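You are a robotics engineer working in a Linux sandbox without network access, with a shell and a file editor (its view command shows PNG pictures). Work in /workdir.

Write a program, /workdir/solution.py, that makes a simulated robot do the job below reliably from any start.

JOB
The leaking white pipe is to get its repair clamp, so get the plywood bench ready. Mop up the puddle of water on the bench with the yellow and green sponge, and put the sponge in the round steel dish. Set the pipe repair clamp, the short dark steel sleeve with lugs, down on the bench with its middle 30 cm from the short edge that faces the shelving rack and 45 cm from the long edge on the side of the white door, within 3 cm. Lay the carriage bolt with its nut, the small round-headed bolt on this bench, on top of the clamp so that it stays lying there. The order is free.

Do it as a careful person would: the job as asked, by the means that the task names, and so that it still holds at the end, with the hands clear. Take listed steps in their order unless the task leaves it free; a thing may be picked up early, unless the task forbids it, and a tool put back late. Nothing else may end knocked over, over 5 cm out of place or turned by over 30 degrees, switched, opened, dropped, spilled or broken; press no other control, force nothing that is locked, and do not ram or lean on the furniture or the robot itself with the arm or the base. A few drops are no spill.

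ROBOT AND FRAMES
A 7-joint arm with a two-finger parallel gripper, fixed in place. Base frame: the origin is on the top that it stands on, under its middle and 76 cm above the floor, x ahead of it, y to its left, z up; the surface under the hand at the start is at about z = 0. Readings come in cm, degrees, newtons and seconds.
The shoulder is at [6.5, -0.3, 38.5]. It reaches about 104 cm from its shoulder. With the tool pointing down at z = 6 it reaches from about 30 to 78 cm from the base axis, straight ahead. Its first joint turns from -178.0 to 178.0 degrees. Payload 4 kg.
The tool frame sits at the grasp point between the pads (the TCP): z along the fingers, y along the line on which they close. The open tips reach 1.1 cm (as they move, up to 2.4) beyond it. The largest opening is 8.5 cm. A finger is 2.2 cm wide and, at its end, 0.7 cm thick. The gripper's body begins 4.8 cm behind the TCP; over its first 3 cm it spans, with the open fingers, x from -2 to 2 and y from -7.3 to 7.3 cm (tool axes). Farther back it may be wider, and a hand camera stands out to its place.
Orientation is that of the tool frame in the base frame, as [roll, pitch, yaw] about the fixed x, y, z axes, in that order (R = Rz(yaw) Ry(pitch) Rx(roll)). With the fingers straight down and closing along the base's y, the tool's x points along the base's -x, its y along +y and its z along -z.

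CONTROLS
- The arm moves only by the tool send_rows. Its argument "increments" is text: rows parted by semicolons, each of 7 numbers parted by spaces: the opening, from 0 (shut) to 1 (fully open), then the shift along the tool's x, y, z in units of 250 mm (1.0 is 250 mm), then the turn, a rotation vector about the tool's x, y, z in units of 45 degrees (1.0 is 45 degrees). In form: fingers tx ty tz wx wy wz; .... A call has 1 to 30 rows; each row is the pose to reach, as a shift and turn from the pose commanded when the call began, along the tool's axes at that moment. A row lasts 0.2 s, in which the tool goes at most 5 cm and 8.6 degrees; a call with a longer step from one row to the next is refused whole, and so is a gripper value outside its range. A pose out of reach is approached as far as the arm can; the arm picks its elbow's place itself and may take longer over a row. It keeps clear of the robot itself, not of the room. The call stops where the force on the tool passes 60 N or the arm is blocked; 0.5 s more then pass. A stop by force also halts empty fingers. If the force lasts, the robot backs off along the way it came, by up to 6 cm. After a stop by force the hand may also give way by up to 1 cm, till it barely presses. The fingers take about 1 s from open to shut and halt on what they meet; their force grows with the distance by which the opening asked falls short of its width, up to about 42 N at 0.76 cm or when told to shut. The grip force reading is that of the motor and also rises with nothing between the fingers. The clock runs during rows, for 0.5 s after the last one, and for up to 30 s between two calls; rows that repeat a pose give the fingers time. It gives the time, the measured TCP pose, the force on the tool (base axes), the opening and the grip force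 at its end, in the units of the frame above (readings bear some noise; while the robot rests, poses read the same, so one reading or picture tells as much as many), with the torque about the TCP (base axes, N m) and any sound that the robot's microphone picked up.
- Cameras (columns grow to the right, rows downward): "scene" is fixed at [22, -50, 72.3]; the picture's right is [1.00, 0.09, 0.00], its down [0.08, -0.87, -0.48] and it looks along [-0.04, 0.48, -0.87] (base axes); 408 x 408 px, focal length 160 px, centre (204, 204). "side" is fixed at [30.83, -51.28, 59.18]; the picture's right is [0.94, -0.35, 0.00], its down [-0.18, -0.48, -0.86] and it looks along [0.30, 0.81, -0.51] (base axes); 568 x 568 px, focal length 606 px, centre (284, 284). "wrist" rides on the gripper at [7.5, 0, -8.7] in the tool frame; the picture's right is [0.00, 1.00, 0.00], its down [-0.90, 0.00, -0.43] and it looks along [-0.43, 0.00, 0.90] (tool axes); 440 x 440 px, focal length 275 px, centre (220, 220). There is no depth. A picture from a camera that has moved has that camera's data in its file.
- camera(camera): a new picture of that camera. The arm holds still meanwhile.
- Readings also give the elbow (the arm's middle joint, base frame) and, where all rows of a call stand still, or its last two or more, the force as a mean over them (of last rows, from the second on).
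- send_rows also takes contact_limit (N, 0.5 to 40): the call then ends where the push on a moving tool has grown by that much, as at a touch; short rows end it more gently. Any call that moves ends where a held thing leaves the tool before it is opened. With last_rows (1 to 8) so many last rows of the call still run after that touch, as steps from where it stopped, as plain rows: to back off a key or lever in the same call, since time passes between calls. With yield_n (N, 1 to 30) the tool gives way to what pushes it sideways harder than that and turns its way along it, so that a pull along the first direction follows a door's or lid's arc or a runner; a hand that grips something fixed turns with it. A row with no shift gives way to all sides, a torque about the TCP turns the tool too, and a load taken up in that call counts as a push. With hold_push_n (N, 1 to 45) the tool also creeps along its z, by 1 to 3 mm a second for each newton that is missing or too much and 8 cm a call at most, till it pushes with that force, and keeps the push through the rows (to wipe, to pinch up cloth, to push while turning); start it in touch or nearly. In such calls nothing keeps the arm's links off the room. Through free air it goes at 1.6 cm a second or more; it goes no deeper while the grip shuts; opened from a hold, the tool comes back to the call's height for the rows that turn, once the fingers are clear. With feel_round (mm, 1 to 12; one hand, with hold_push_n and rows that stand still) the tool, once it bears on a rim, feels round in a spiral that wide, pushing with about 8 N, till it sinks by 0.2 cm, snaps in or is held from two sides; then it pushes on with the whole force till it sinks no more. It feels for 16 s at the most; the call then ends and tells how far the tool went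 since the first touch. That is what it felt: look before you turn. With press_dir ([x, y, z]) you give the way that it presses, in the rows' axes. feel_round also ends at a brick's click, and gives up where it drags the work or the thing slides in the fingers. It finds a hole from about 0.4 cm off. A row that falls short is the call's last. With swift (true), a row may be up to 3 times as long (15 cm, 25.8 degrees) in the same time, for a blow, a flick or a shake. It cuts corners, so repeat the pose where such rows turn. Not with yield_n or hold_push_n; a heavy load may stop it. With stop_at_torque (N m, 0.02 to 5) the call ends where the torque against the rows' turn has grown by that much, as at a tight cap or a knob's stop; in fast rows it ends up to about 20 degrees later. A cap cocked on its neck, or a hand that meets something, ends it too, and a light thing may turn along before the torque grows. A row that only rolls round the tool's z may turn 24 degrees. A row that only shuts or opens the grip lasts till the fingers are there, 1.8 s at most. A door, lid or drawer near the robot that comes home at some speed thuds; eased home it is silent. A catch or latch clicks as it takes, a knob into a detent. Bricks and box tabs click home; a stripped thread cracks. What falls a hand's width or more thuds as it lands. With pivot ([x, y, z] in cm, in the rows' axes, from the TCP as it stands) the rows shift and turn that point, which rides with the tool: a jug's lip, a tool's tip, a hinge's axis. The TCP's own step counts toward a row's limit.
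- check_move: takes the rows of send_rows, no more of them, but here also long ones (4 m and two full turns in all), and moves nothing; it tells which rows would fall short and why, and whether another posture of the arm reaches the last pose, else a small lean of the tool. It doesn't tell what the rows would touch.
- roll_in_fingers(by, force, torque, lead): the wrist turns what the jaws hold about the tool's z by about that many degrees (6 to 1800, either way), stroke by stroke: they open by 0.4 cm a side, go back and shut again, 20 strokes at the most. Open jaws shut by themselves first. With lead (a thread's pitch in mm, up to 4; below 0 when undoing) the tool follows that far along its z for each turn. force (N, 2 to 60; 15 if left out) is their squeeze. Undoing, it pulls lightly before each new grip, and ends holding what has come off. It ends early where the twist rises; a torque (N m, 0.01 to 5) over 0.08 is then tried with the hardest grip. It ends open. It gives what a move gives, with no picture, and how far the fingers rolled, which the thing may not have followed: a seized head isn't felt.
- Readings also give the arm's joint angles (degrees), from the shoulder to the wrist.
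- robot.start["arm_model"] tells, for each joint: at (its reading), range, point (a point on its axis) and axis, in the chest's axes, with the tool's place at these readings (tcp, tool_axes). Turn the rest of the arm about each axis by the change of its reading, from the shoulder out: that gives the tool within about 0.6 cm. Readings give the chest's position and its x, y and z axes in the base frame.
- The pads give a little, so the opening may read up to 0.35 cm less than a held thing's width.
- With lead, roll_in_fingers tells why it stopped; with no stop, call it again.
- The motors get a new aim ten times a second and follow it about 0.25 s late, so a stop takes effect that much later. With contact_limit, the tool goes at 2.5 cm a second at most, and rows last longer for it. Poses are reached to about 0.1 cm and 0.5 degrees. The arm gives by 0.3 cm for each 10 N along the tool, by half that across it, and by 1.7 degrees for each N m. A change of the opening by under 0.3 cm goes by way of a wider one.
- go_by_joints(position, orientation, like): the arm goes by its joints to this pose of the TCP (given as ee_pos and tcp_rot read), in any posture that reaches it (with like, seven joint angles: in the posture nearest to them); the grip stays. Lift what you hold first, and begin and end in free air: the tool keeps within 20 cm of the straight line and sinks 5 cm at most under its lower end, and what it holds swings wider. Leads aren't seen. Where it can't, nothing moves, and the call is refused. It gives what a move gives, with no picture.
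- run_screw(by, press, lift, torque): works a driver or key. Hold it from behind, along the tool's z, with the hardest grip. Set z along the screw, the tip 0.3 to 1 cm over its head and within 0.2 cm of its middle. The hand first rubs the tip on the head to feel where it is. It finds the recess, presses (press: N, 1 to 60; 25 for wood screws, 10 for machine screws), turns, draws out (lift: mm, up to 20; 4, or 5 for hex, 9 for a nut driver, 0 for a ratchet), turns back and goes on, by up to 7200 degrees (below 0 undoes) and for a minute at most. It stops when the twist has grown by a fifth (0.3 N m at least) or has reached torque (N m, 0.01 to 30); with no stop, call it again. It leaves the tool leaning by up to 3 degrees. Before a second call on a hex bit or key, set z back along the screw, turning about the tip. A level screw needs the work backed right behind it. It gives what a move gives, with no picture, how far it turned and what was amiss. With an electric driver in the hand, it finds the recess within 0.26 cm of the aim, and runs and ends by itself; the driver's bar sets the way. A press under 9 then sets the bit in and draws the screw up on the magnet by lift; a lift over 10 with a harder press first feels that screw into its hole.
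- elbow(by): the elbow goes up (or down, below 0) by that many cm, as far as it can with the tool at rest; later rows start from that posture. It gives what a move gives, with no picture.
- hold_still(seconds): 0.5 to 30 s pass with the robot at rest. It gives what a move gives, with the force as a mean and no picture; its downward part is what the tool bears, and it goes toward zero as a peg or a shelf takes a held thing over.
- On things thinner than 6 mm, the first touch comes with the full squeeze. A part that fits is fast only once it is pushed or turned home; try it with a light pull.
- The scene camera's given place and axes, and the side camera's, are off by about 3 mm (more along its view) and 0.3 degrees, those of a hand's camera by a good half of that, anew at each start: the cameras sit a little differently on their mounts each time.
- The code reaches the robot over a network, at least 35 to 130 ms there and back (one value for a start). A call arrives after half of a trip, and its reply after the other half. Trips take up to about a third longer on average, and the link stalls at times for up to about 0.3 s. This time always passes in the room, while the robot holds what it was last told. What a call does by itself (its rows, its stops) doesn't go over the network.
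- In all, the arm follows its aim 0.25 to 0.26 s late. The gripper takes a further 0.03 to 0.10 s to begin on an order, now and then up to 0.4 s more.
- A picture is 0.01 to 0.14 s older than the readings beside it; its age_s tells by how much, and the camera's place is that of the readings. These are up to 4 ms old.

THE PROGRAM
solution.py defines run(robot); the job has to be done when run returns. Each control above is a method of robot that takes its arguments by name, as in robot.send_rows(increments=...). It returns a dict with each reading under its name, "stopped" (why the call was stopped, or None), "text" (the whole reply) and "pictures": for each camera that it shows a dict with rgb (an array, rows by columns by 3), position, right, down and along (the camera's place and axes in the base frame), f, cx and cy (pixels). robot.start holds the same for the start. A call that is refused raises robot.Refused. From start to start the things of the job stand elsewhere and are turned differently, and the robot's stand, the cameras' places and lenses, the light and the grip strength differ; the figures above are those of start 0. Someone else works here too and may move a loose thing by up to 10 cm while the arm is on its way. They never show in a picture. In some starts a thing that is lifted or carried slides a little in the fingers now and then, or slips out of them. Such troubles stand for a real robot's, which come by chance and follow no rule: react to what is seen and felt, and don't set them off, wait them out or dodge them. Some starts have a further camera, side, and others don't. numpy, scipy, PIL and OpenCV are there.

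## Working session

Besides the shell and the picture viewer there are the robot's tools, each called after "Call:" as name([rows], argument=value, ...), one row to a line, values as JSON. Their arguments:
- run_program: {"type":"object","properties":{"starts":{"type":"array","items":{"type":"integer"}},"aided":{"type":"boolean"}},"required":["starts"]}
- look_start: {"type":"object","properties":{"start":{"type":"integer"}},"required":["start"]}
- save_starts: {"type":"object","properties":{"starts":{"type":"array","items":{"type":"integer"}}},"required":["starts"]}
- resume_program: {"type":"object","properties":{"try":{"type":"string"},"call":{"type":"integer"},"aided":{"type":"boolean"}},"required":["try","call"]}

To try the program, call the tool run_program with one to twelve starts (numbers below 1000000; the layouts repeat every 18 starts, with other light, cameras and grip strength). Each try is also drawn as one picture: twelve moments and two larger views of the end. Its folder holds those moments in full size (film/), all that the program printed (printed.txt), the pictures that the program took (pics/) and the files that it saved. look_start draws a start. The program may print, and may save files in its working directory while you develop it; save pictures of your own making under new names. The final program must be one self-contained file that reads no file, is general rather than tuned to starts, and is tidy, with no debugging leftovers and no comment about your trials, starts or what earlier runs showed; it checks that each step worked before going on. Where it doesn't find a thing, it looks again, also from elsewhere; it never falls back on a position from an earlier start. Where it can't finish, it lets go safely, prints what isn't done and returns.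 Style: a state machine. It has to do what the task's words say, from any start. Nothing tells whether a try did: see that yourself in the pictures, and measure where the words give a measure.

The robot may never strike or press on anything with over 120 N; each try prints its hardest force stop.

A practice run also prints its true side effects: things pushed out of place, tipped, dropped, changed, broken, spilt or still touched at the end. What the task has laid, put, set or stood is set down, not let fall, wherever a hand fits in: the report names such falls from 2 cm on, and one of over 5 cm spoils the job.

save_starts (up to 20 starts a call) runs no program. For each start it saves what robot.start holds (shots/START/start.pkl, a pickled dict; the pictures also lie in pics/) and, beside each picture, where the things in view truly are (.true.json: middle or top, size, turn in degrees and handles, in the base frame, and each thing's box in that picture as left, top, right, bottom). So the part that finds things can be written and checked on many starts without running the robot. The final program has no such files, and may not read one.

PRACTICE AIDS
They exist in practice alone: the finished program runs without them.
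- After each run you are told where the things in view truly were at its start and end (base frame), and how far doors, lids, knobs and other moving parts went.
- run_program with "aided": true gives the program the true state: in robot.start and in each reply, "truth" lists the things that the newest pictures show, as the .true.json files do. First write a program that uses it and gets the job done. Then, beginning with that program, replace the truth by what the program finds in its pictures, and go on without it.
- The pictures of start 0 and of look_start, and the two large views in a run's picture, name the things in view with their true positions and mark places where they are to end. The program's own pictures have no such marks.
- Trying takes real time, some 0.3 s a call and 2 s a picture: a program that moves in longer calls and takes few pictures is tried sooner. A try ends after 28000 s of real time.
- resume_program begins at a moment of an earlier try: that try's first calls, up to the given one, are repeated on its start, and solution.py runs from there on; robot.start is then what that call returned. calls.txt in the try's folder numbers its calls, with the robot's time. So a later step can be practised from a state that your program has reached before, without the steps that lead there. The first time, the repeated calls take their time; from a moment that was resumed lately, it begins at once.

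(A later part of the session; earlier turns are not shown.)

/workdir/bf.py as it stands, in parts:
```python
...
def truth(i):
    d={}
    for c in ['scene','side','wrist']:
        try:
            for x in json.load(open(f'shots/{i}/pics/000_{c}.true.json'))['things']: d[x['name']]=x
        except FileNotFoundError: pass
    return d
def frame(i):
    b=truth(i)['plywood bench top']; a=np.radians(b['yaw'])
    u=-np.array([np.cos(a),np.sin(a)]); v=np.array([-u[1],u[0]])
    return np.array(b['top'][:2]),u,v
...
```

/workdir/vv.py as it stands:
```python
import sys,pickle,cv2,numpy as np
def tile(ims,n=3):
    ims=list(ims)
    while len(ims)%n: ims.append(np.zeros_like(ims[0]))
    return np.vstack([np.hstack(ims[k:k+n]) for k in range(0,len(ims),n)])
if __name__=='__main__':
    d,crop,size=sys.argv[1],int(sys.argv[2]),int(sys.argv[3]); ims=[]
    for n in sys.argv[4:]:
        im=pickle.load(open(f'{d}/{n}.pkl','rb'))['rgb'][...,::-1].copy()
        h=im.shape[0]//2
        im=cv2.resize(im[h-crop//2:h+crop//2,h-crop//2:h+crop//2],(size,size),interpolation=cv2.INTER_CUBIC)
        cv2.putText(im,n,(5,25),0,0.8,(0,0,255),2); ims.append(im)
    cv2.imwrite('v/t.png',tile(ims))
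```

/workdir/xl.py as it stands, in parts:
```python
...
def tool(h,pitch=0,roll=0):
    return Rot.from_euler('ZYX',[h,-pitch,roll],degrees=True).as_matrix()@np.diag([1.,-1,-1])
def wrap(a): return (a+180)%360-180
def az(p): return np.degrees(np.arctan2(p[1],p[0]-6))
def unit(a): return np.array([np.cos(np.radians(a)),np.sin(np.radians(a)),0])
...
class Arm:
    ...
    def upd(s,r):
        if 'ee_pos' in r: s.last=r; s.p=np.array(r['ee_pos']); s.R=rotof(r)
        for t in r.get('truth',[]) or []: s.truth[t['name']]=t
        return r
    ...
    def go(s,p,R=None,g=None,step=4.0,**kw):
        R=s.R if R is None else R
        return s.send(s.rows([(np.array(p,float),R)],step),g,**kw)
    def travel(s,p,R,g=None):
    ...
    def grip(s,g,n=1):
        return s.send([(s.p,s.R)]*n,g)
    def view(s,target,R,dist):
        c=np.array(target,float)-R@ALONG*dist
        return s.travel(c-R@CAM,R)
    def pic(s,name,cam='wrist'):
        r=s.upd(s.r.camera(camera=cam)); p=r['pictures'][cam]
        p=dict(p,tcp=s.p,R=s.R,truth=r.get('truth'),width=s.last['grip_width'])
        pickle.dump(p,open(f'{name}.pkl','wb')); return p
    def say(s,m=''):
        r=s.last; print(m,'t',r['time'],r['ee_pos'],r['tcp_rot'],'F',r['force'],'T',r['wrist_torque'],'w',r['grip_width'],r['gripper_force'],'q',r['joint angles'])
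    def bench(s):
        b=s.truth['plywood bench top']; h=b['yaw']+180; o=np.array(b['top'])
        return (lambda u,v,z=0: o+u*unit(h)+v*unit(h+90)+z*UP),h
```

View /workdir/v/t.png

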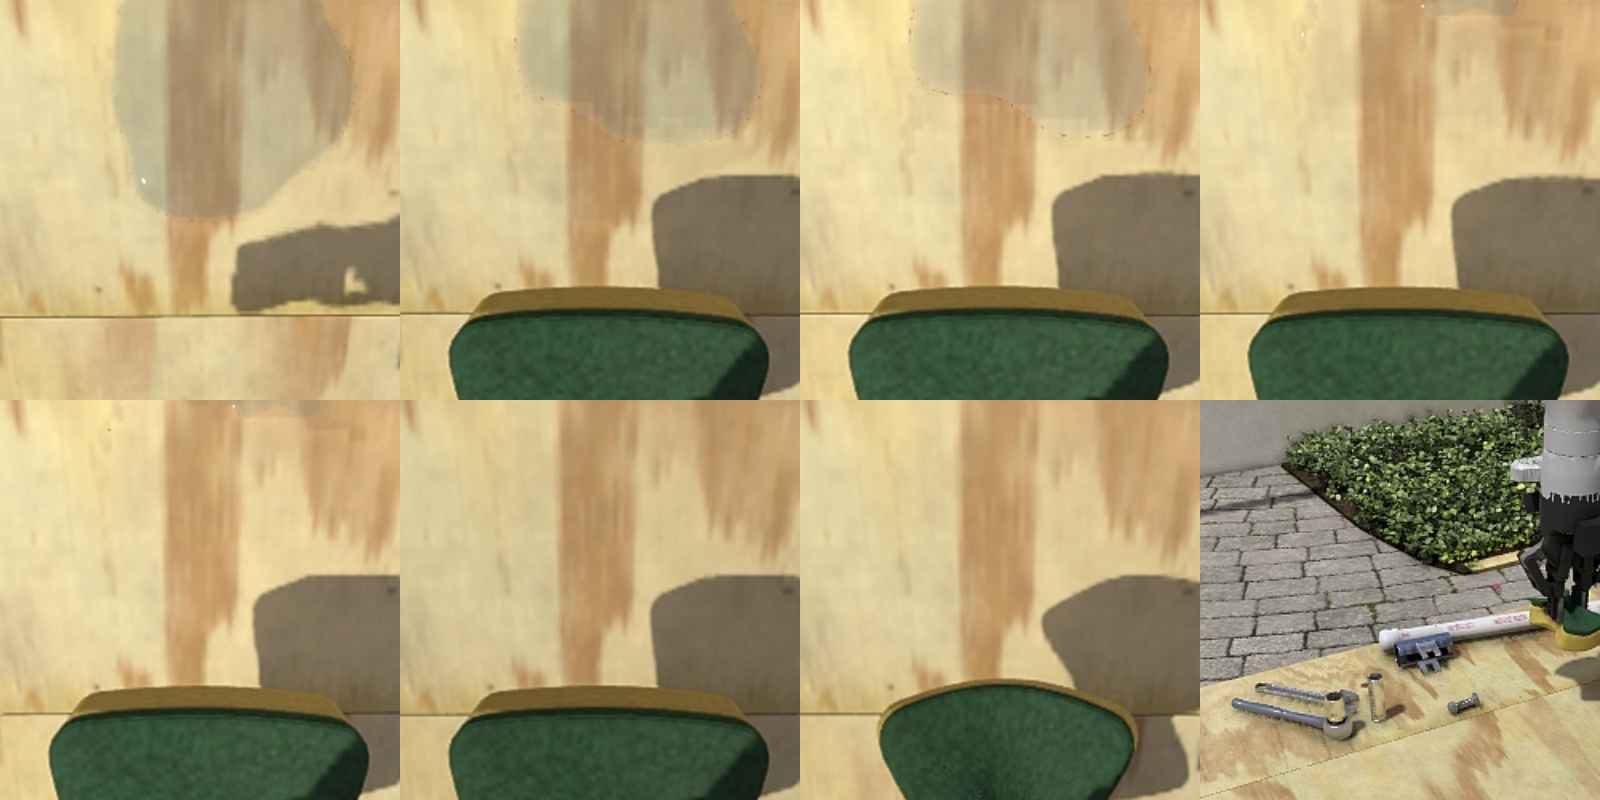

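```bash
cd /workdir; cat > e3.py <<'E'
def run(robot):
    a=Arm(robot); B,h=a.bench()
    def T(n): 
        t=a.truth[n]; return {k:t[k] for k in ('centre','yaw','tilt','now') if k in t}
    c=np.array(a.truth['pipe repair clamp']['centre']); c[2]=0; ly=a.truth['pipe repair clamp']['yaw']-90
    L=unit(ly)
    a.travel([45,-4,25],tool(-90))
    R=tool(ly+180); g=c+2.25*L
    a.travel(g+[0,0,12],R,g=0.65); a.pic('a0'); a.go(g+[0,0,2.75],R); a.say('down'); a.pic('a1')
    a.grip(0,1); a.say('grip'); a.pic('a2'); print(T('pipe repair clamp'),T('pipe repair clamp sprung half'))
    a.go(a.p+[0,0,10]); a.upd(robot.hold_still(seconds=2)); print(a.last['mean force'],a.last['wrist_torque']); a.pic('a3'); print(T('pipe repair clamp'),T('pipe repair clamp sprung half'))
    c=B(46,-21.9); ly=az(c)+180; L=unit(ly); R=tool(ly+180); g=c+2.25*L
    a.travel(g+[0,0,12],R); a.go(g+[0,0,3.4]); a.go(g+[0,0,2.2],step=0.25,contact_limit=3); a.say('set')
    a.grip(0.6,3); a.go(a.p+[0,0,8]); a.pic('a4'); print(T('pipe repair clamp'),T('pipe repair clamp sprung half'),c,ly)
    b=np.array(a.truth['carriage bolt']['centre']); by=a.truth['carriage bolt']['yaw']+180
    R=tool(by); g=b-0.1*unit(by); g[2]=2.42+0.35
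    a.travel(g+[0,0,10],R,g=0.4); a.pic('a5'); a.go(g,R); a.grip(0,1); a.say('bolt'); a.pic('a6'); print(T('carriage bolt'))
    a.go(a.p+[0,0,10]); a.pic('a7'); print(T('carriage bolt')); a.say()
    a.travel(c+[0,0,12],tool(ly+180)); a.pic('a8')
E
cat xl.py e3.py > solution.py
```

```text
(no output)
```

Call:
run_program(starts=[15], aided=true)

```text
start 15: the program ran to its end; ended at 29 s after 25 calls; force stops 0; side effects: bolt is still touched; picture: runs/005_start15/film.png
truly, at the start (base frame, cm): sponge middle [55.4, 51.1, 1.6]; steel parts dish middle [6.7, 32.7, 2.1], turned 55.0 degrees; pipe repair clamp middle [52.3, 3.9, 0.5], turned -141.0 degrees; plywood bench top top [0.7, 14.8, 0.0], turned -135.0 degrees; carriage bolt middle [43.6, 12.5, 0.9], turned -135.0 degrees; pipe repair clamp sprung half middle [52.6, 3.4, 3.0], turned to 16.4 degrees (shut 0.0, open 60.0); capped plastic pipe middle [38.1, -11.7, 1.7], turned -55.0 degrees; 3/8 inch hex nut middle [44.8, 13.7, 0.7], turned -135.0 degrees; deep 9/16 inch socket middle [53.2, 17.7, 3.2], turned -123.0 degrees; wrench sliding jaw middle [58.3, 15.0, 0.6], slid to 2.05 (shut 0.0, open 2.2); wrench thumb screw middle [60.0, 16.4, 0.5], turned to 2170.6 degrees (shut 0.0, open 2276.0); short 5/8 inch socket middle [56.5, 22.3, 4.2], turned -135.0 degrees; adjustable wrench middle [63.9, 16.3, 0.5], turned 177.0 degrees; ratchet square drive middle [56.5, 22.3, 2.8], turned to -0.0 degrees (shut 0.0, open 360.0); ratchet reversing lever middle [58.8, 21.9, 0.4], turned to -25.0 degrees (shut -25.0, open 25.0); ratchet wrench middle [63.5, 21.7, 1.1], turned -5.0 degrees
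truly, at the end (base frame, cm): sponge middle [55.4, 51.1, 1.6]; steel parts dish middle [6.7, 32.7, 2.1], turned 55.0 degrees; pipe repair clamp middle [48.7, 31.8, 0.5], turned -54.0 degrees; plywood bench top top [0.7, 14.8, 0.0], turned -135.0 degrees; carriage bolt middle [48.9, 31.9, 10.1], turned -148.0 degrees; 3/8 inch hex nut middle [50.2, 32.9, 10.0], turned -148.0 degrees; pipe repair clamp sprung half middle [49.1, 32.1, 3.0], turned to 16.5 degrees (shut 0.0, open 60.0); short 5/8 inch socket middle [56.5, 22.3, 4.2], turned -135.0 degrees; ratchet square drive middle [56.5, 22.3, 2.8], turned to -0.0 degrees (shut 0.0, open 360.0); deep 9/16 inch socket middle [53.2, 17.7, 3.2], turned -123.0 degrees; ratchet wrench middle [63.5, 21.7, 1.1], turned -5.0 degrees; wrench sliding jaw middle [58.3, 15.0, 0.6], slid to 2.05 (shut 0.0, open 2.2); adjustable wrench middle [63.9, 16.3, 0.5], turned 177.0 degrees; orange bucket middle [78.4, 31.6, -20.7], turned 41.0 degrees
truly, parts that move: pipe repair clamp sprung half turns from 0 (shut) to 60 (open) degrees: 16.4 at the start, 16.4 to 16.5 on the way, 16.5 at the end; wrench sliding jaw slides from 0 (shut) to 22 (open) mm: 20.5 at the start, 20.5 to 20.5 on the way, 20.5 at the end; wrench thumb screw turns from 0 (shut) to 2276 (open) degrees: 2170.6 at the start, 2170.6 to 2170.6 on the way, 2170.6 at the end; ratchet square drive turns from 0 (shut) to 360 (open) degrees: -0 at the start, -0 to -0 on the way, -0 at the end; ratchet reversing lever turns from -25 (shut) to 25 (open) degrees: -25 at the start, -25 to -25 on the way, -25 at the end
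down t 6.8 [50.88, 5.61, 2.77] [-179.9, -0.1, -50.9] F [0.8, 0.4, 1.0] T [0.0, 0.01, -0.04] w 5.51 0.0 q [13.1, 54.2, 9.2, 105.6, -20.7, 21.7, -39.3]
grip t 8.1 [50.86, 5.6, 2.76] [-179.8, -0.1, -50.9] F [0.0, 0.0, -0.1] T [0.02, 0.0, -0.01] w 2.6 21.0 q [13.0, 54.2, 9.1, 105.7, -20.7, 21.4, -39.2]
{'centre': [52.3, 3.9, 0.5], 'yaw': -141.0, 'tilt': 11} {'centre': [52.6, 3.4, 3.0], 'now': 16.4}
[0.0, -0.14, -0.86] [-0.01, 0.03, -0.02]
{'centre': [52.2, 3.9, 10.6], 'yaw': -141.0, 'tilt': 11} {'centre': [52.6, 3.5, 13.1], 'now': 16.4}
STOP stopped in row 4: the force on the tool changed by as much as was asked; the commanded pose now lies on the row's line, as far along as the tool got
set t 18.3 [46.88, 30.48, 2.78] [-179.9, -0.1, 36.4] F [-1.2, 0.6, 0.6] T [0.02, 0.02, 0.02] w 2.6 21.4 q [33.8, 57.7, -4.3, 92.8, 7.0, 29.6, -5.8]
{'centre': [48.7, 31.8, 0.5], 'yaw': -54.0, 'tilt': 11} {'centre': [49.1, 32.1, 3.0], 'now': 16.5} [48.71255044 31.84127343  0.        ] 216.70372465839927
bolt t 25.6 [43.57, 12.29, 2.76] [179.7, 0.1, 45.1] F [-0.3, -0.7, 0.3] T [0.04, -0.01, 0.02] w 0.93 20.9 q [15.7, 52.0, -3.5, 116.3, 15.0, 12.1, 12.6]
{'centre': [43.7, 12.4, 0.9], 'yaw': -136.0, 'tilt': 94}
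{'centre': [43.8, 12.4, 10.8], 'yaw': -136.0, 'tilt': 94}
 t 27.1 [43.66, 12.28, 12.71] [179.7, 0.1, 45.1] F [0.4, 0.8, 0.1] T [0.0, -0.02, 0.01] w 0.93 20.8 q [11.8, 38.1, -8.8, 115.9, 12.8, 26.8, 14.8]
```

```bash
cd /workdir; python3 vv.py runs/005_start15 440 440 a0 a1 a2 a3 a4 a5 a6 a7 a8; head -5 runs/005_start15/printed.txt; tail -4 runs/005_start15/calls.txt | cut -c1-150
```

```text
down t 6.8 [50.88, 5.61, 2.77] [-179.9, -0.1, -50.9] F [0.8, 0.4, 1.0] T [0.0, 0.01, -0.04] w 5.51 0.0 q [13.1, 54.2, 9.2, 105.6, -20.7, 21.7, -39.3]
grip t 8.1 [50.86, 5.6, 2.76] [-179.8, -0.1, -50.9] F [0.0, 0.0, -0.1] T [0.02, 0.0, -0.01] w 2.6 21.0 q [13.0, 54.2, 9.1, 105.7, -20.7, 21.4, -39.2]
{'centre': [52.3, 3.9, 0.5], 'yaw': -141.0, 'tilt': 11} {'centre': [52.6, 3.4, 3.0], 'now': 16.4}
[0.0, -0.14, -0.86] [-0.01, 0.03, -0.02]
{'centre': [52.2, 3.9, 10.6], 'yaw': -141.0, 'tilt': 11} {'centre': [52.6, 3.5, 13.1], 'now': 16.4}
22 27.1 s send_rows
23 27.2 s camera
24 29.0 s send_rows
25 29.1 s camera
```

View /workdir/v/t.png

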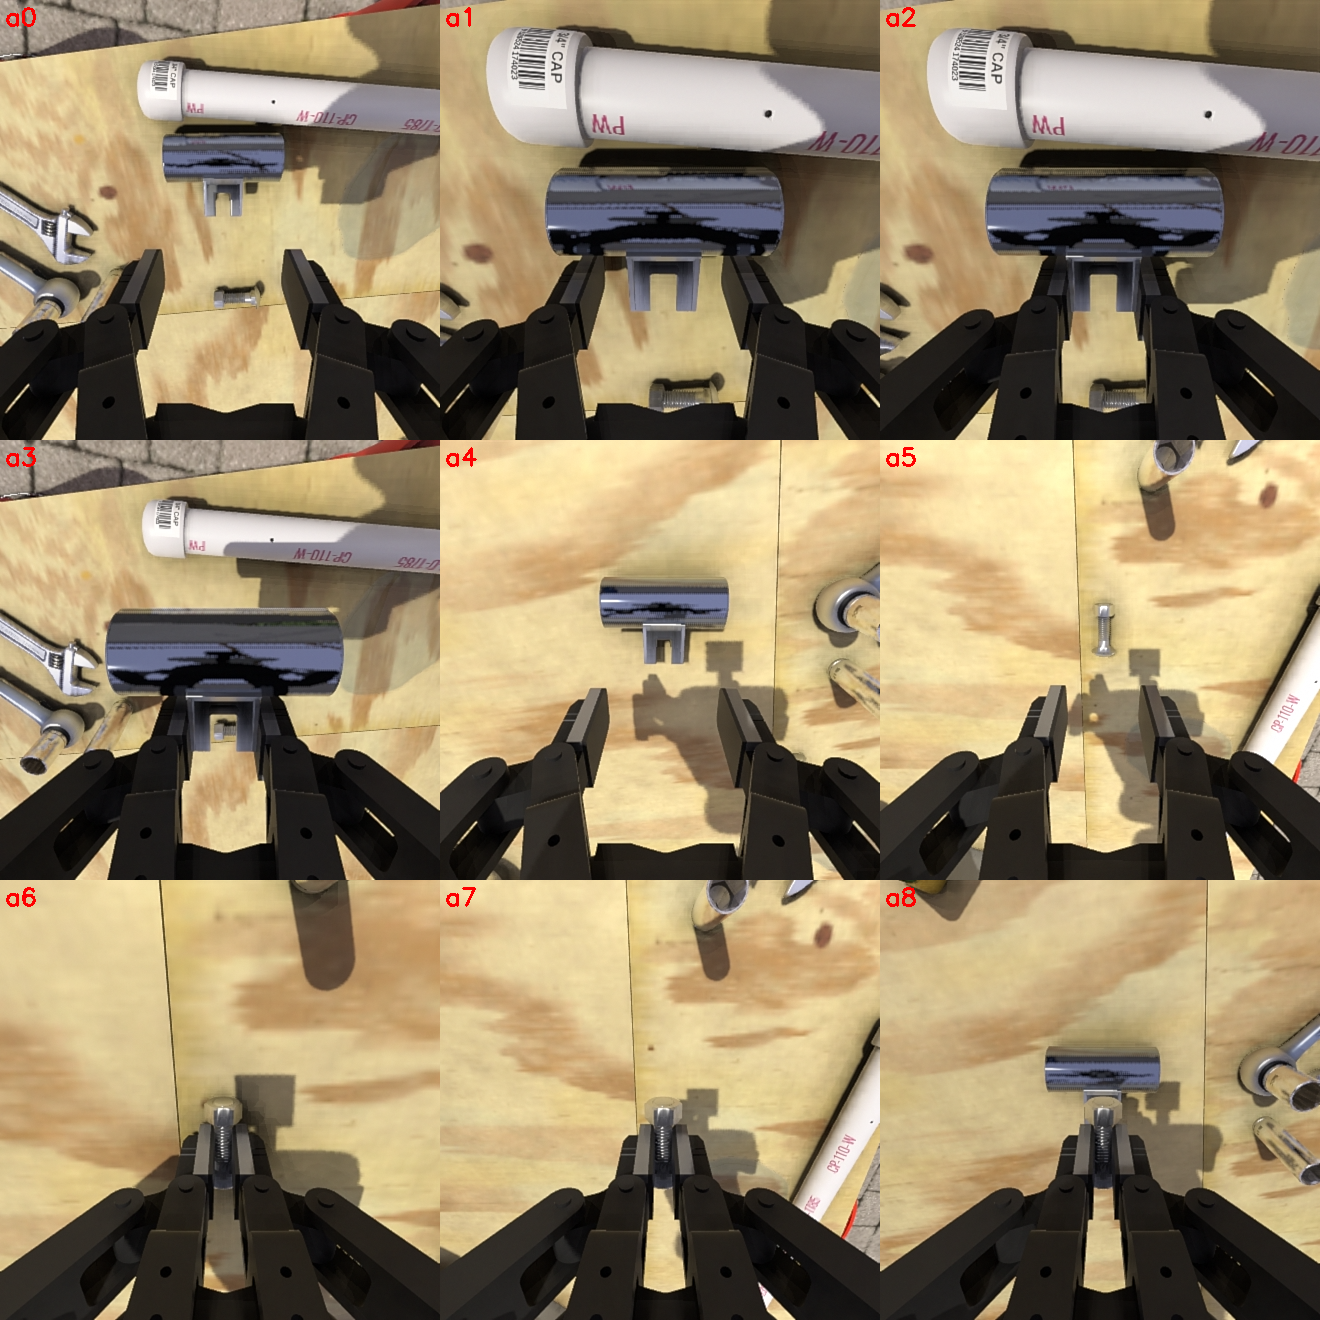

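```bash
cd /workdir; cat > e4.py <<'E'
def run(robot):
    a=Arm(robot); a.g=0
    c=np.array([48.71,31.84,0]); ly=216.2; L=unit(ly); A=unit(ly-90)
    def T(m=''):
        a.pic('x'+m); b=a.truth['carriage bolt']; d=np.array(b['centre'])-c
        print(m,'bolt l,a,z',np.round([d@L,d@A,d[2]],2),round(wrap(b['yaw']-ly)),b['tilt'],'hinge',a.truth['pipe repair clamp sprung half']['now'],'tcp',np.round([(a.p-c)@L,(a.p-c)@A,a.p[2]],2),a.last['force'][2],a.last['grip_width'])
    off=np.array([0.1,0,1.87])
    R=tool(ly+180,13)
    def at(l,s,z): return c+l*L+s*A+z*UP-R@off
    a.go(at(0.8,0,6),R); T('0')
    for z in (4.4,4.1,3.9,3.7):
        a.go(at(0.8,0,z),R,step=0.5); T(str(z))
    a.go(at(0.8,0,3.9),R,step=0.5)
    a.grip(0.25,3); T('open'); a.go(a.p+[0,0,5],step=1); T('up'); a.upd(robot.hold_still(seconds=10)); T('later')
    a.grip(1,3); a.view(c+[0,0,3],tool(ly+90,-30),20); T('side')
E
cat xl.py e4.py > solution.py
```

```text
(no output)
```

Call:
resume_program(try="005_start15", call=25, aided=true)

```text
start 15: the program ran to its end; ended at 56 s after 20 calls; force stops 0; side effects: none; picture: runs/006_start15/film.png
truly, at the start (base frame, cm): sponge middle [55.4, 51.1, 1.6]; steel parts dish middle [6.7, 32.7, 2.1], turned 55.0 degrees; pipe repair clamp middle [52.3, 3.9, 0.5], turned -141.0 degrees; plywood bench top top [0.7, 14.8, 0.0], turned -135.0 degrees; carriage bolt middle [43.6, 12.5, 0.9], turned -135.0 degrees; pipe repair clamp sprung half middle [52.6, 3.4, 3.0], turned to 16.4 degrees (shut 0.0, open 60.0); capped plastic pipe middle [38.1, -11.7, 1.7], turned -55.0 degrees; 3/8 inch hex nut middle [44.8, 13.7, 0.7], turned -135.0 degrees; deep 9/16 inch socket middle [53.2, 17.7, 3.2], turned -123.0 degrees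; wrench sliding jaw middle [58.3, 15.0, 0.6], slid to 2.05 (shut 0.0, open 2.2); wrench thumb screw middle [60.0, 16.4, 0.5], turned to 2170.6 degrees (shut 0.0, open 2276.0); short 5/8 inch socket middle [56.5, 22.3, 4.2], turned -135.0 degrees; adjustable wrench middle [63.9, 16.3, 0.5], turned 177.0 degrees; ratchet square drive middle [56.5, 22.3, 2.8], turned to -0.0 degrees (shut 0.0, open 360.0); ratchet reversing lever middle [58.8, 21.9, 0.4], turned to -25.0 degrees (shut -25.0, open 25.0); ratchet wrench middle [63.5, 21.7, 1.1], turned -5.0 degrees
truly, at the end (base frame, cm): sponge middle [55.4, 51.1, 1.6]; steel parts dish middle [6.7, 32.7, 2.1], turned 55.0 degrees; pipe repair clamp middle [48.7, 31.9, 0.5], turned -54.0 degrees; plywood bench top top [0.7, 14.8, 0.0], turned -135.0 degrees; carriage bolt middle [48.1, 31.4, 4.1], turned 36.0 degrees; 3/8 inch hex nut middle [49.4, 32.4, 4.3], turned 36.0 degrees; short 5/8 inch socket middle [56.5, 22.3, 4.2], turned -135.0 degrees; pipe repair clamp sprung half middle [49.1, 32.2, 3.0], turned to 16.0 degrees (shut 0.0, open 60.0); ratchet square drive middle [56.5, 22.3, 2.8], turned to -0.0 degrees (shut 0.0, open 360.0); deep 9/16 inch socket middle [53.2, 17.7, 3.2], turned -123.0 degrees; ratchet wrench middle [63.5, 21.7, 1.1], turned -5.0 degrees; wrench sliding jaw middle [58.3, 15.0, 0.6], slid to 2.05 (shut 0.0, open 2.2); adjustable wrench middle [63.9, 16.3, 0.5], turned 177.0 degrees; orange bucket middle [78.4, 31.6, -20.7], turned 41.0 degrees; capped plastic pipe middle [38.1, -11.7, 1.7], turned -55.0 degrees
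truly, parts that move: pipe repair clamp sprung half turns from 0 (shut) to 60 (open) degrees: 16.4 at the start, 10.8 to 16.5 on the way, 16 at the end; wrench sliding jaw slides from 0 (shut) to 22 (open) mm: 20.5 at the start, 20.5 to 20.5 on the way, 20.5 at the end; wrench thumb screw turns from 0 (shut) to 2276 (open) degrees: 2170.6 at the start, 2170.6 to 2170.6 on the way, 2170.6 at the end; ratchet square drive turns from 0 (shut) to 360 (open) degrees: -0 at the start, -0 to -0 on the way, -0 at the end; ratchet reversing lever turns from -25 (shut) to 25 (open) degrees: -25 at the start, -25 to -25 on the way, -25 at the end
0 bolt l,a,z [ 0.73 -0.13  5.9 ] -177 81 hinge 16.5 tcp [ 1.31 -0.11  7.7 ] 0.1 0.91
4.4 bolt l,a,z [0.75 0.01 4.4 ] -177 81 hinge 16.5 tcp [1.38 0.02 6.24] -1.4 0.91
4.1 bolt l,a,z [0.69 0.09 4.1 ] -177 81 hinge 15.0 tcp [1.3  0.06 5.89] 0.1 0.91
3.9 bolt l,a,z [0.69 0.09 4.  ] -174 81 hinge 14.3 tcp [1.32 0.05 5.84] 2.1 0.91
3.7 bolt l,a,z [0.61 0.03 3.9 ] -176 81 hinge 10.8 tcp [1.23 0.03 5.72] 5.9 0.91
open bolt l,a,z [0.75 0.01 4.1 ] 180 83 hinge 16.0 tcp [1.25 0.02 5.88] 1.0 2.23
up bolt l,a,z [0.75 0.01 4.1 ] 180 83 hinge 16.0 tcp [ 1.41 -0.11 10.42] -0.3 2.23
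later bolt l,a,z [0.75 0.01 4.1 ] 180 83 hinge 16.0 tcp [ 1.38 -0.09 10.42] -1.2 2.23
side bolt l,a,z [0.75 0.01 4.1 ] 180 83 hinge 16.0 tcp [-0.06 -5.72 10.58] -0.4 8.52
```

```bash
cd /workdir; python3 vv.py runs/006_start15 220 440 x4.1 xup xside
```

```text
(no output)
```

View /workdir/v/t.png

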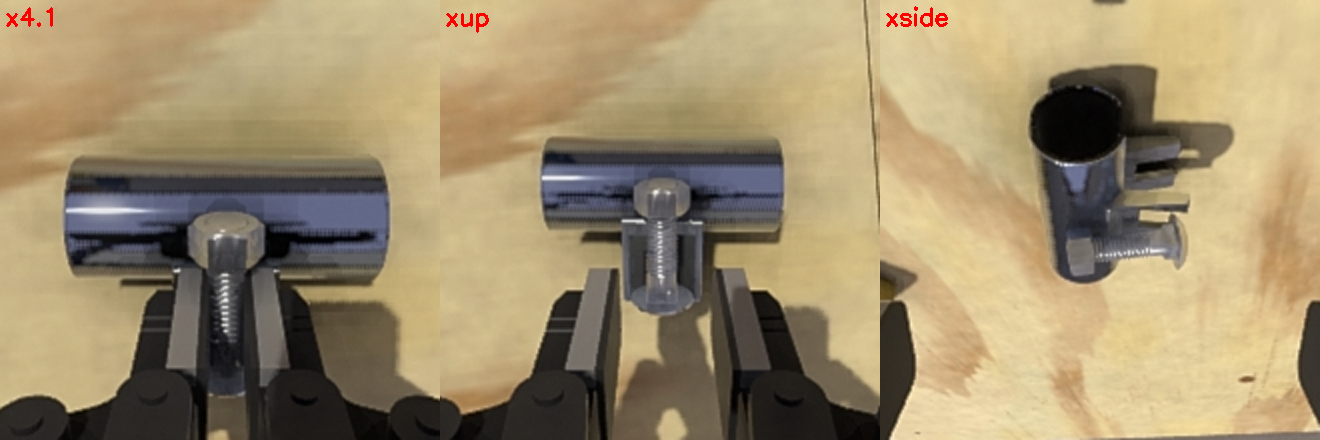

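```bash
cd /workdir; cat > e4.py <<'E'
def run(robot):
    a=Arm(robot); a.g=0
    def st():
        a.upd(robot.camera(camera='wrist'))
        t=a.truth['pipe repair clamp']; c=np.array(t['centre']); c[2]=0; ly=t['yaw']-90
        b=a.truth['carriage bolt']; n=np.array(a.truth['3/8 inch hex nut']['centre'])-b['centre']
        y=b['yaw']
        if n@unit(y)<0: y+=180
        return c,ly,np.array(b['centre']),y,90-b['tilt']
    def rep(m):
        c,ly,b,y,el=st(); d=b-c
        print(m,'-> l,a,z',np.round([d@unit(ly),d@unit(ly-90),d[2]],2),'yaw',round(wrap(y-ly-180)),'el',el,'hinge',a.truth['pipe repair clamp sprung half']['now'])
    off=np.array([0.1,0,1.87])
    tests=[(0.6,0.3,4.25,0,7),(0.6,-0.5,4.25,0,7),(0.1,0,4.25,0,7),(-0.3,0,4.25,0,7),(1.1,0,4.25,0,7),(0.6,0.7,4.35,0,7),(0.5,0,4.6,10,7),(0.5,0,4.2,180,-14),(0.5,0.4,4.2,180,-14),(1.6,0,3.9,90,0),(1.2,0.3,3.95,90,0),(2.1,0,3.8,-90,0)]
    el0=-4; flip=1
    for l,s,z,dy,el in tests:
        c,ly,b,y,_=st()
        y=ly+180+dy
        hd=y if flip>0 else y+180
        if abs(wrap(hd-az(c)))>140:
            # lay down, take the other way round
            p=c+unit(ly)*8; a.travel(p+[0,0,8],tool(az(c)+90,flip*(-4-el0))); a.go(p+[0,0,0.95]-a.R@off); a.grip(0.3,3); a.go(a.p+[0,0,6]); a.travel(a.p,tool(az(c)-90)); a.go(p+[0,0,2.77]); a.grip(0,1); a.go(a.p+[0,0,6]); flip=-flip; el0=-4; off=np.array([0,0,1.87]); hd+=180
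        R=tool(hd,flip*(el-el0)); tgt=c+l*unit(ly)+s*unit(ly-90)+z*UP
        a.travel(tgt+[0,0,2]-R@off,R); a.go(tgt-R@off,R,step=0.7); rep(f'{l,s,z,dy,el} held'); 
        a.grip(0.25,3); a.go(a.p+[0,0,4],step=2); a.upd(robot.hold_still(seconds=3)); rep('    free')
        c,ly,b,y,el=st()
        flip=1 if abs(wrap(y-az(c)))<=100 else -1
        R=tool(y if flip>0 else y+180,flip*(el+4)); el0=-4; off=np.array([0.1*flip,0,1.95])
        a.travel(b+[0,0,4]-R@off,R); a.go(b-R@off,R,step=1.5); a.grip(0,1); a.go(a.p+[0,0,4])
        c,ly,b,y,el=st(); off=a.R.T@(b-a.p); off[1]=0
        el0=el-flip*np.degrees(np.arcsin(a.R[2,0]))
        if a.last['grip_width']<0.5: print('lost'); return
E
cat xl.py e4.py > solution.py
```

```text
(no output)
```

Call:
resume_program(try="005_start15", call=25, aided=true)

```text
start 15: the program ran to its end; ended at 170 s after 134 calls; force stops 0; side effects: none; picture: runs/007_start15/film.png
truly, at the start (base frame, cm): sponge middle [55.4, 51.1, 1.6]; steel parts dish middle [6.7, 32.7, 2.1], turned 55.0 degrees; pipe repair clamp middle [52.3, 3.9, 0.5], turned -141.0 degrees; plywood bench top top [0.7, 14.8, 0.0], turned -135.0 degrees; carriage bolt middle [43.6, 12.5, 0.9], turned -135.0 degrees; pipe repair clamp sprung half middle [52.6, 3.4, 3.0], turned to 16.4 degrees (shut 0.0, open 60.0); capped plastic pipe middle [38.1, -11.7, 1.7], turned -55.0 degrees; 3/8 inch hex nut middle [44.8, 13.7, 0.7], turned -135.0 degrees; deep 9/16 inch socket middle [53.2, 17.7, 3.2], turned -123.0 degrees; wrench sliding jaw middle [58.3, 15.0, 0.6], slid to 2.05 (shut 0.0, open 2.2); wrench thumb screw middle [60.0, 16.4, 0.5], turned to 2170.6 degrees (shut 0.0, open 2276.0); short 5/8 inch socket middle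 [56.5, 22.3, 4.2], turned -135.0 degrees; adjustable wrench middle [63.9, 16.3, 0.5], turned 177.0 degrees; ratchet square drive middle [56.5, 22.3, 2.8], turned to -0.0 degrees (shut 0.0, open 360.0); ratchet reversing lever middle [58.8, 21.9, 0.4], turned to -25.0 degrees (shut -25.0, open 25.0); ratchet wrench middle [63.5, 21.7, 1.1], turned -5.0 degrees
truly, at the end (base frame, cm): sponge middle [55.4, 51.1, 1.6]; steel parts dish middle [6.7, 32.7, 2.1], turned 55.0 degrees; pipe repair clamp middle [48.7, 31.8, 0.5], turned -55.0 degrees; plywood bench top top [0.7, 14.8, 0.0], turned -135.0 degrees; carriage bolt middle [48.5, 32.5, 4.0], turned 135.0 degrees; 3/8 inch hex nut middle [47.3, 31.3, 3.7], turned 134.0 degrees; pipe repair clamp sprung half middle [49.1, 32.1, 3.0], turned to 16.0 degrees (shut 0.0, open 60.0); short 5/8 inch socket middle [56.5, 22.3, 4.2], turned -135.0 degrees; deep 9/16 inch socket middle [53.2, 17.7, 3.2], turned -123.0 degrees; ratchet wrench middle [63.5, 21.7, 1.1], turned -5.0 degrees; adjustable wrench middle [63.9, 16.3, 0.5], turned 177.0 degrees; orange bucket middle [78.4, 31.6, -20.7], turned 41.0 degrees; capped plastic pipe middle [38.1, -11.7, 1.7], turned -55.0 degrees
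truly, parts that move: pipe repair clamp sprung half turns from 0 (shut) to 60 (open) degrees: 16.4 at the start, 6.2 to 16.7 on the way, 16 at the end; wrench sliding jaw slides from 0 (shut) to 22 (open) mm: 20.5 at the start, 20.5 to 20.5 on the way, 20.5 at the end; wrench thumb screw turns from 0 (shut) to 2276 (open) degrees: 2170.6 at the start, 2170.6 to 2170.6 on the way, 2170.6 at the end; ratchet square drive turns from 0 (shut) to 360 (open) degrees: -0 at the start, -0 to -0 on the way, -0 at the end; ratchet reversing lever turns from -25 (shut) to 25 (open) degrees: -25 at the start, -25 to -25 on the way, -25 at the end
(0.6, 0.3, 4.25, 0, 7) held -> l,a,z [0.54 0.27 4.2 ] yaw 4 el 7 hinge 16.3
    free -> l,a,z [0.63 0.33 4.2 ] yaw 0 el 5 hinge 16.1
(0.6, -0.5, 4.25, 0, 7) held -> l,a,z [ 0.55 -0.59  4.3 ] yaw 34 el 7 hinge 15.5
    free -> l,a,z [ 0.63 -0.53  4.2 ] yaw -2 el 5 hinge 16.1
(0.1, 0, 4.25, 0, 7) held -> l,a,z [0.16 0.12 4.3 ] yaw 1 el 7 hinge 16.5
    free -> l,a,z [0.08 0.06 4.1 ] yaw 7 el 8 hinge 16.0
(-0.3, 0, 4.25, 0, 7) held -> l,a,z [-0.28  0.04  4.3 ] yaw 20 el 7 hinge 16.6
    free -> l,a,z [-0.34  0.13  4.  ] yaw -10 el 5 hinge 16.2
(1.1, 0, 4.25, 0, 7) held -> l,a,z [1.08 0.04 4.3 ] yaw 2 el 7 hinge 16.7
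    free -> l,a,z [1.22 0.02 4.1 ] yaw -1 el 6 hinge 15.9
(0.6, 0.7, 4.35, 0, 7) held -> l,a,z [0.59 0.9  4.3 ] yaw 8 el 7 hinge 14.9
    free -> l,a,z [0.62 0.68 4.2 ] yaw 1 el 5 hinge 16.0
(0.5, 0, 4.6, 10, 7) held -> l,a,z [ 0.56 -0.1   4.6 ] yaw 10 el 7 hinge 16.5
    free -> l,a,z [0.39 0.15 4.1 ] yaw 5 el 8 hinge 16.0
(0.5, 0, 4.2, 180, -14) held -> l,a,z [ 0.5  -0.02  4.3 ] yaw -180 el -14 hinge 16.5
    free -> l,a,z [ 0.56 -0.1   4.1 ] yaw -159 el -15 hinge 15.9
(0.5, 0.4, 4.2, 180, -14) held -> l,a,z [0.43 0.43 4.2 ] yaw -107 el -14 hinge 14.4
    free -> l,a,z [ 0.48 -0.16  4.1 ] yaw -94 el -15 hinge 16.0
lost
```

```bash
cd /workdir
cat > d1.py <<'E'
import pickle,numpy as np,cv2
from vv import tile
from bf import frame,truth
def ortho(p,X):
    X=X-p['position']; z=X@p['along']; z=np.where(z>1,z,np.nan)
    u=np.nan_to_num(X@p['right']/z*p['f']+p['cx']-.5,nan=-9).astype('f4'); v=np.nan_to_num(X@p['down']/z*p['f']+p['cy']-.5,nan=-9).astype('f4')
    return cv2.remap(p['rgb'],u,v,cv2.INTER_LINEAR)
ims=[]
for i in range(18):
    s=pickle.load(open(f'shots/{i}/start.pkl','rb')); o,u,v=frame(i)
    U,V=np.meshgrid(np.arange(-95,95,.4),np.arange(35,-67,-.4))
    X=np.dstack([o[0]+U*u[0]+V*v[0],o[1]+U*u[1]+V*v[1],0*U])
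    im=ortho(s['pictures']['scene'],X)[...,::-1].copy()
    cv2.rectangle(im,(int(19/.4),int(12/.4)),(int(171/.4),int(90/.4)),(0,0,255),1); cv2.putText(im,str(i),(5,20),0,.7,(0,0,255),2)
    ims.append(im)
cv2.imwrite('v/t.png',tile(ims,3))
E
python3 d1.py
```

```text
(no output)
```

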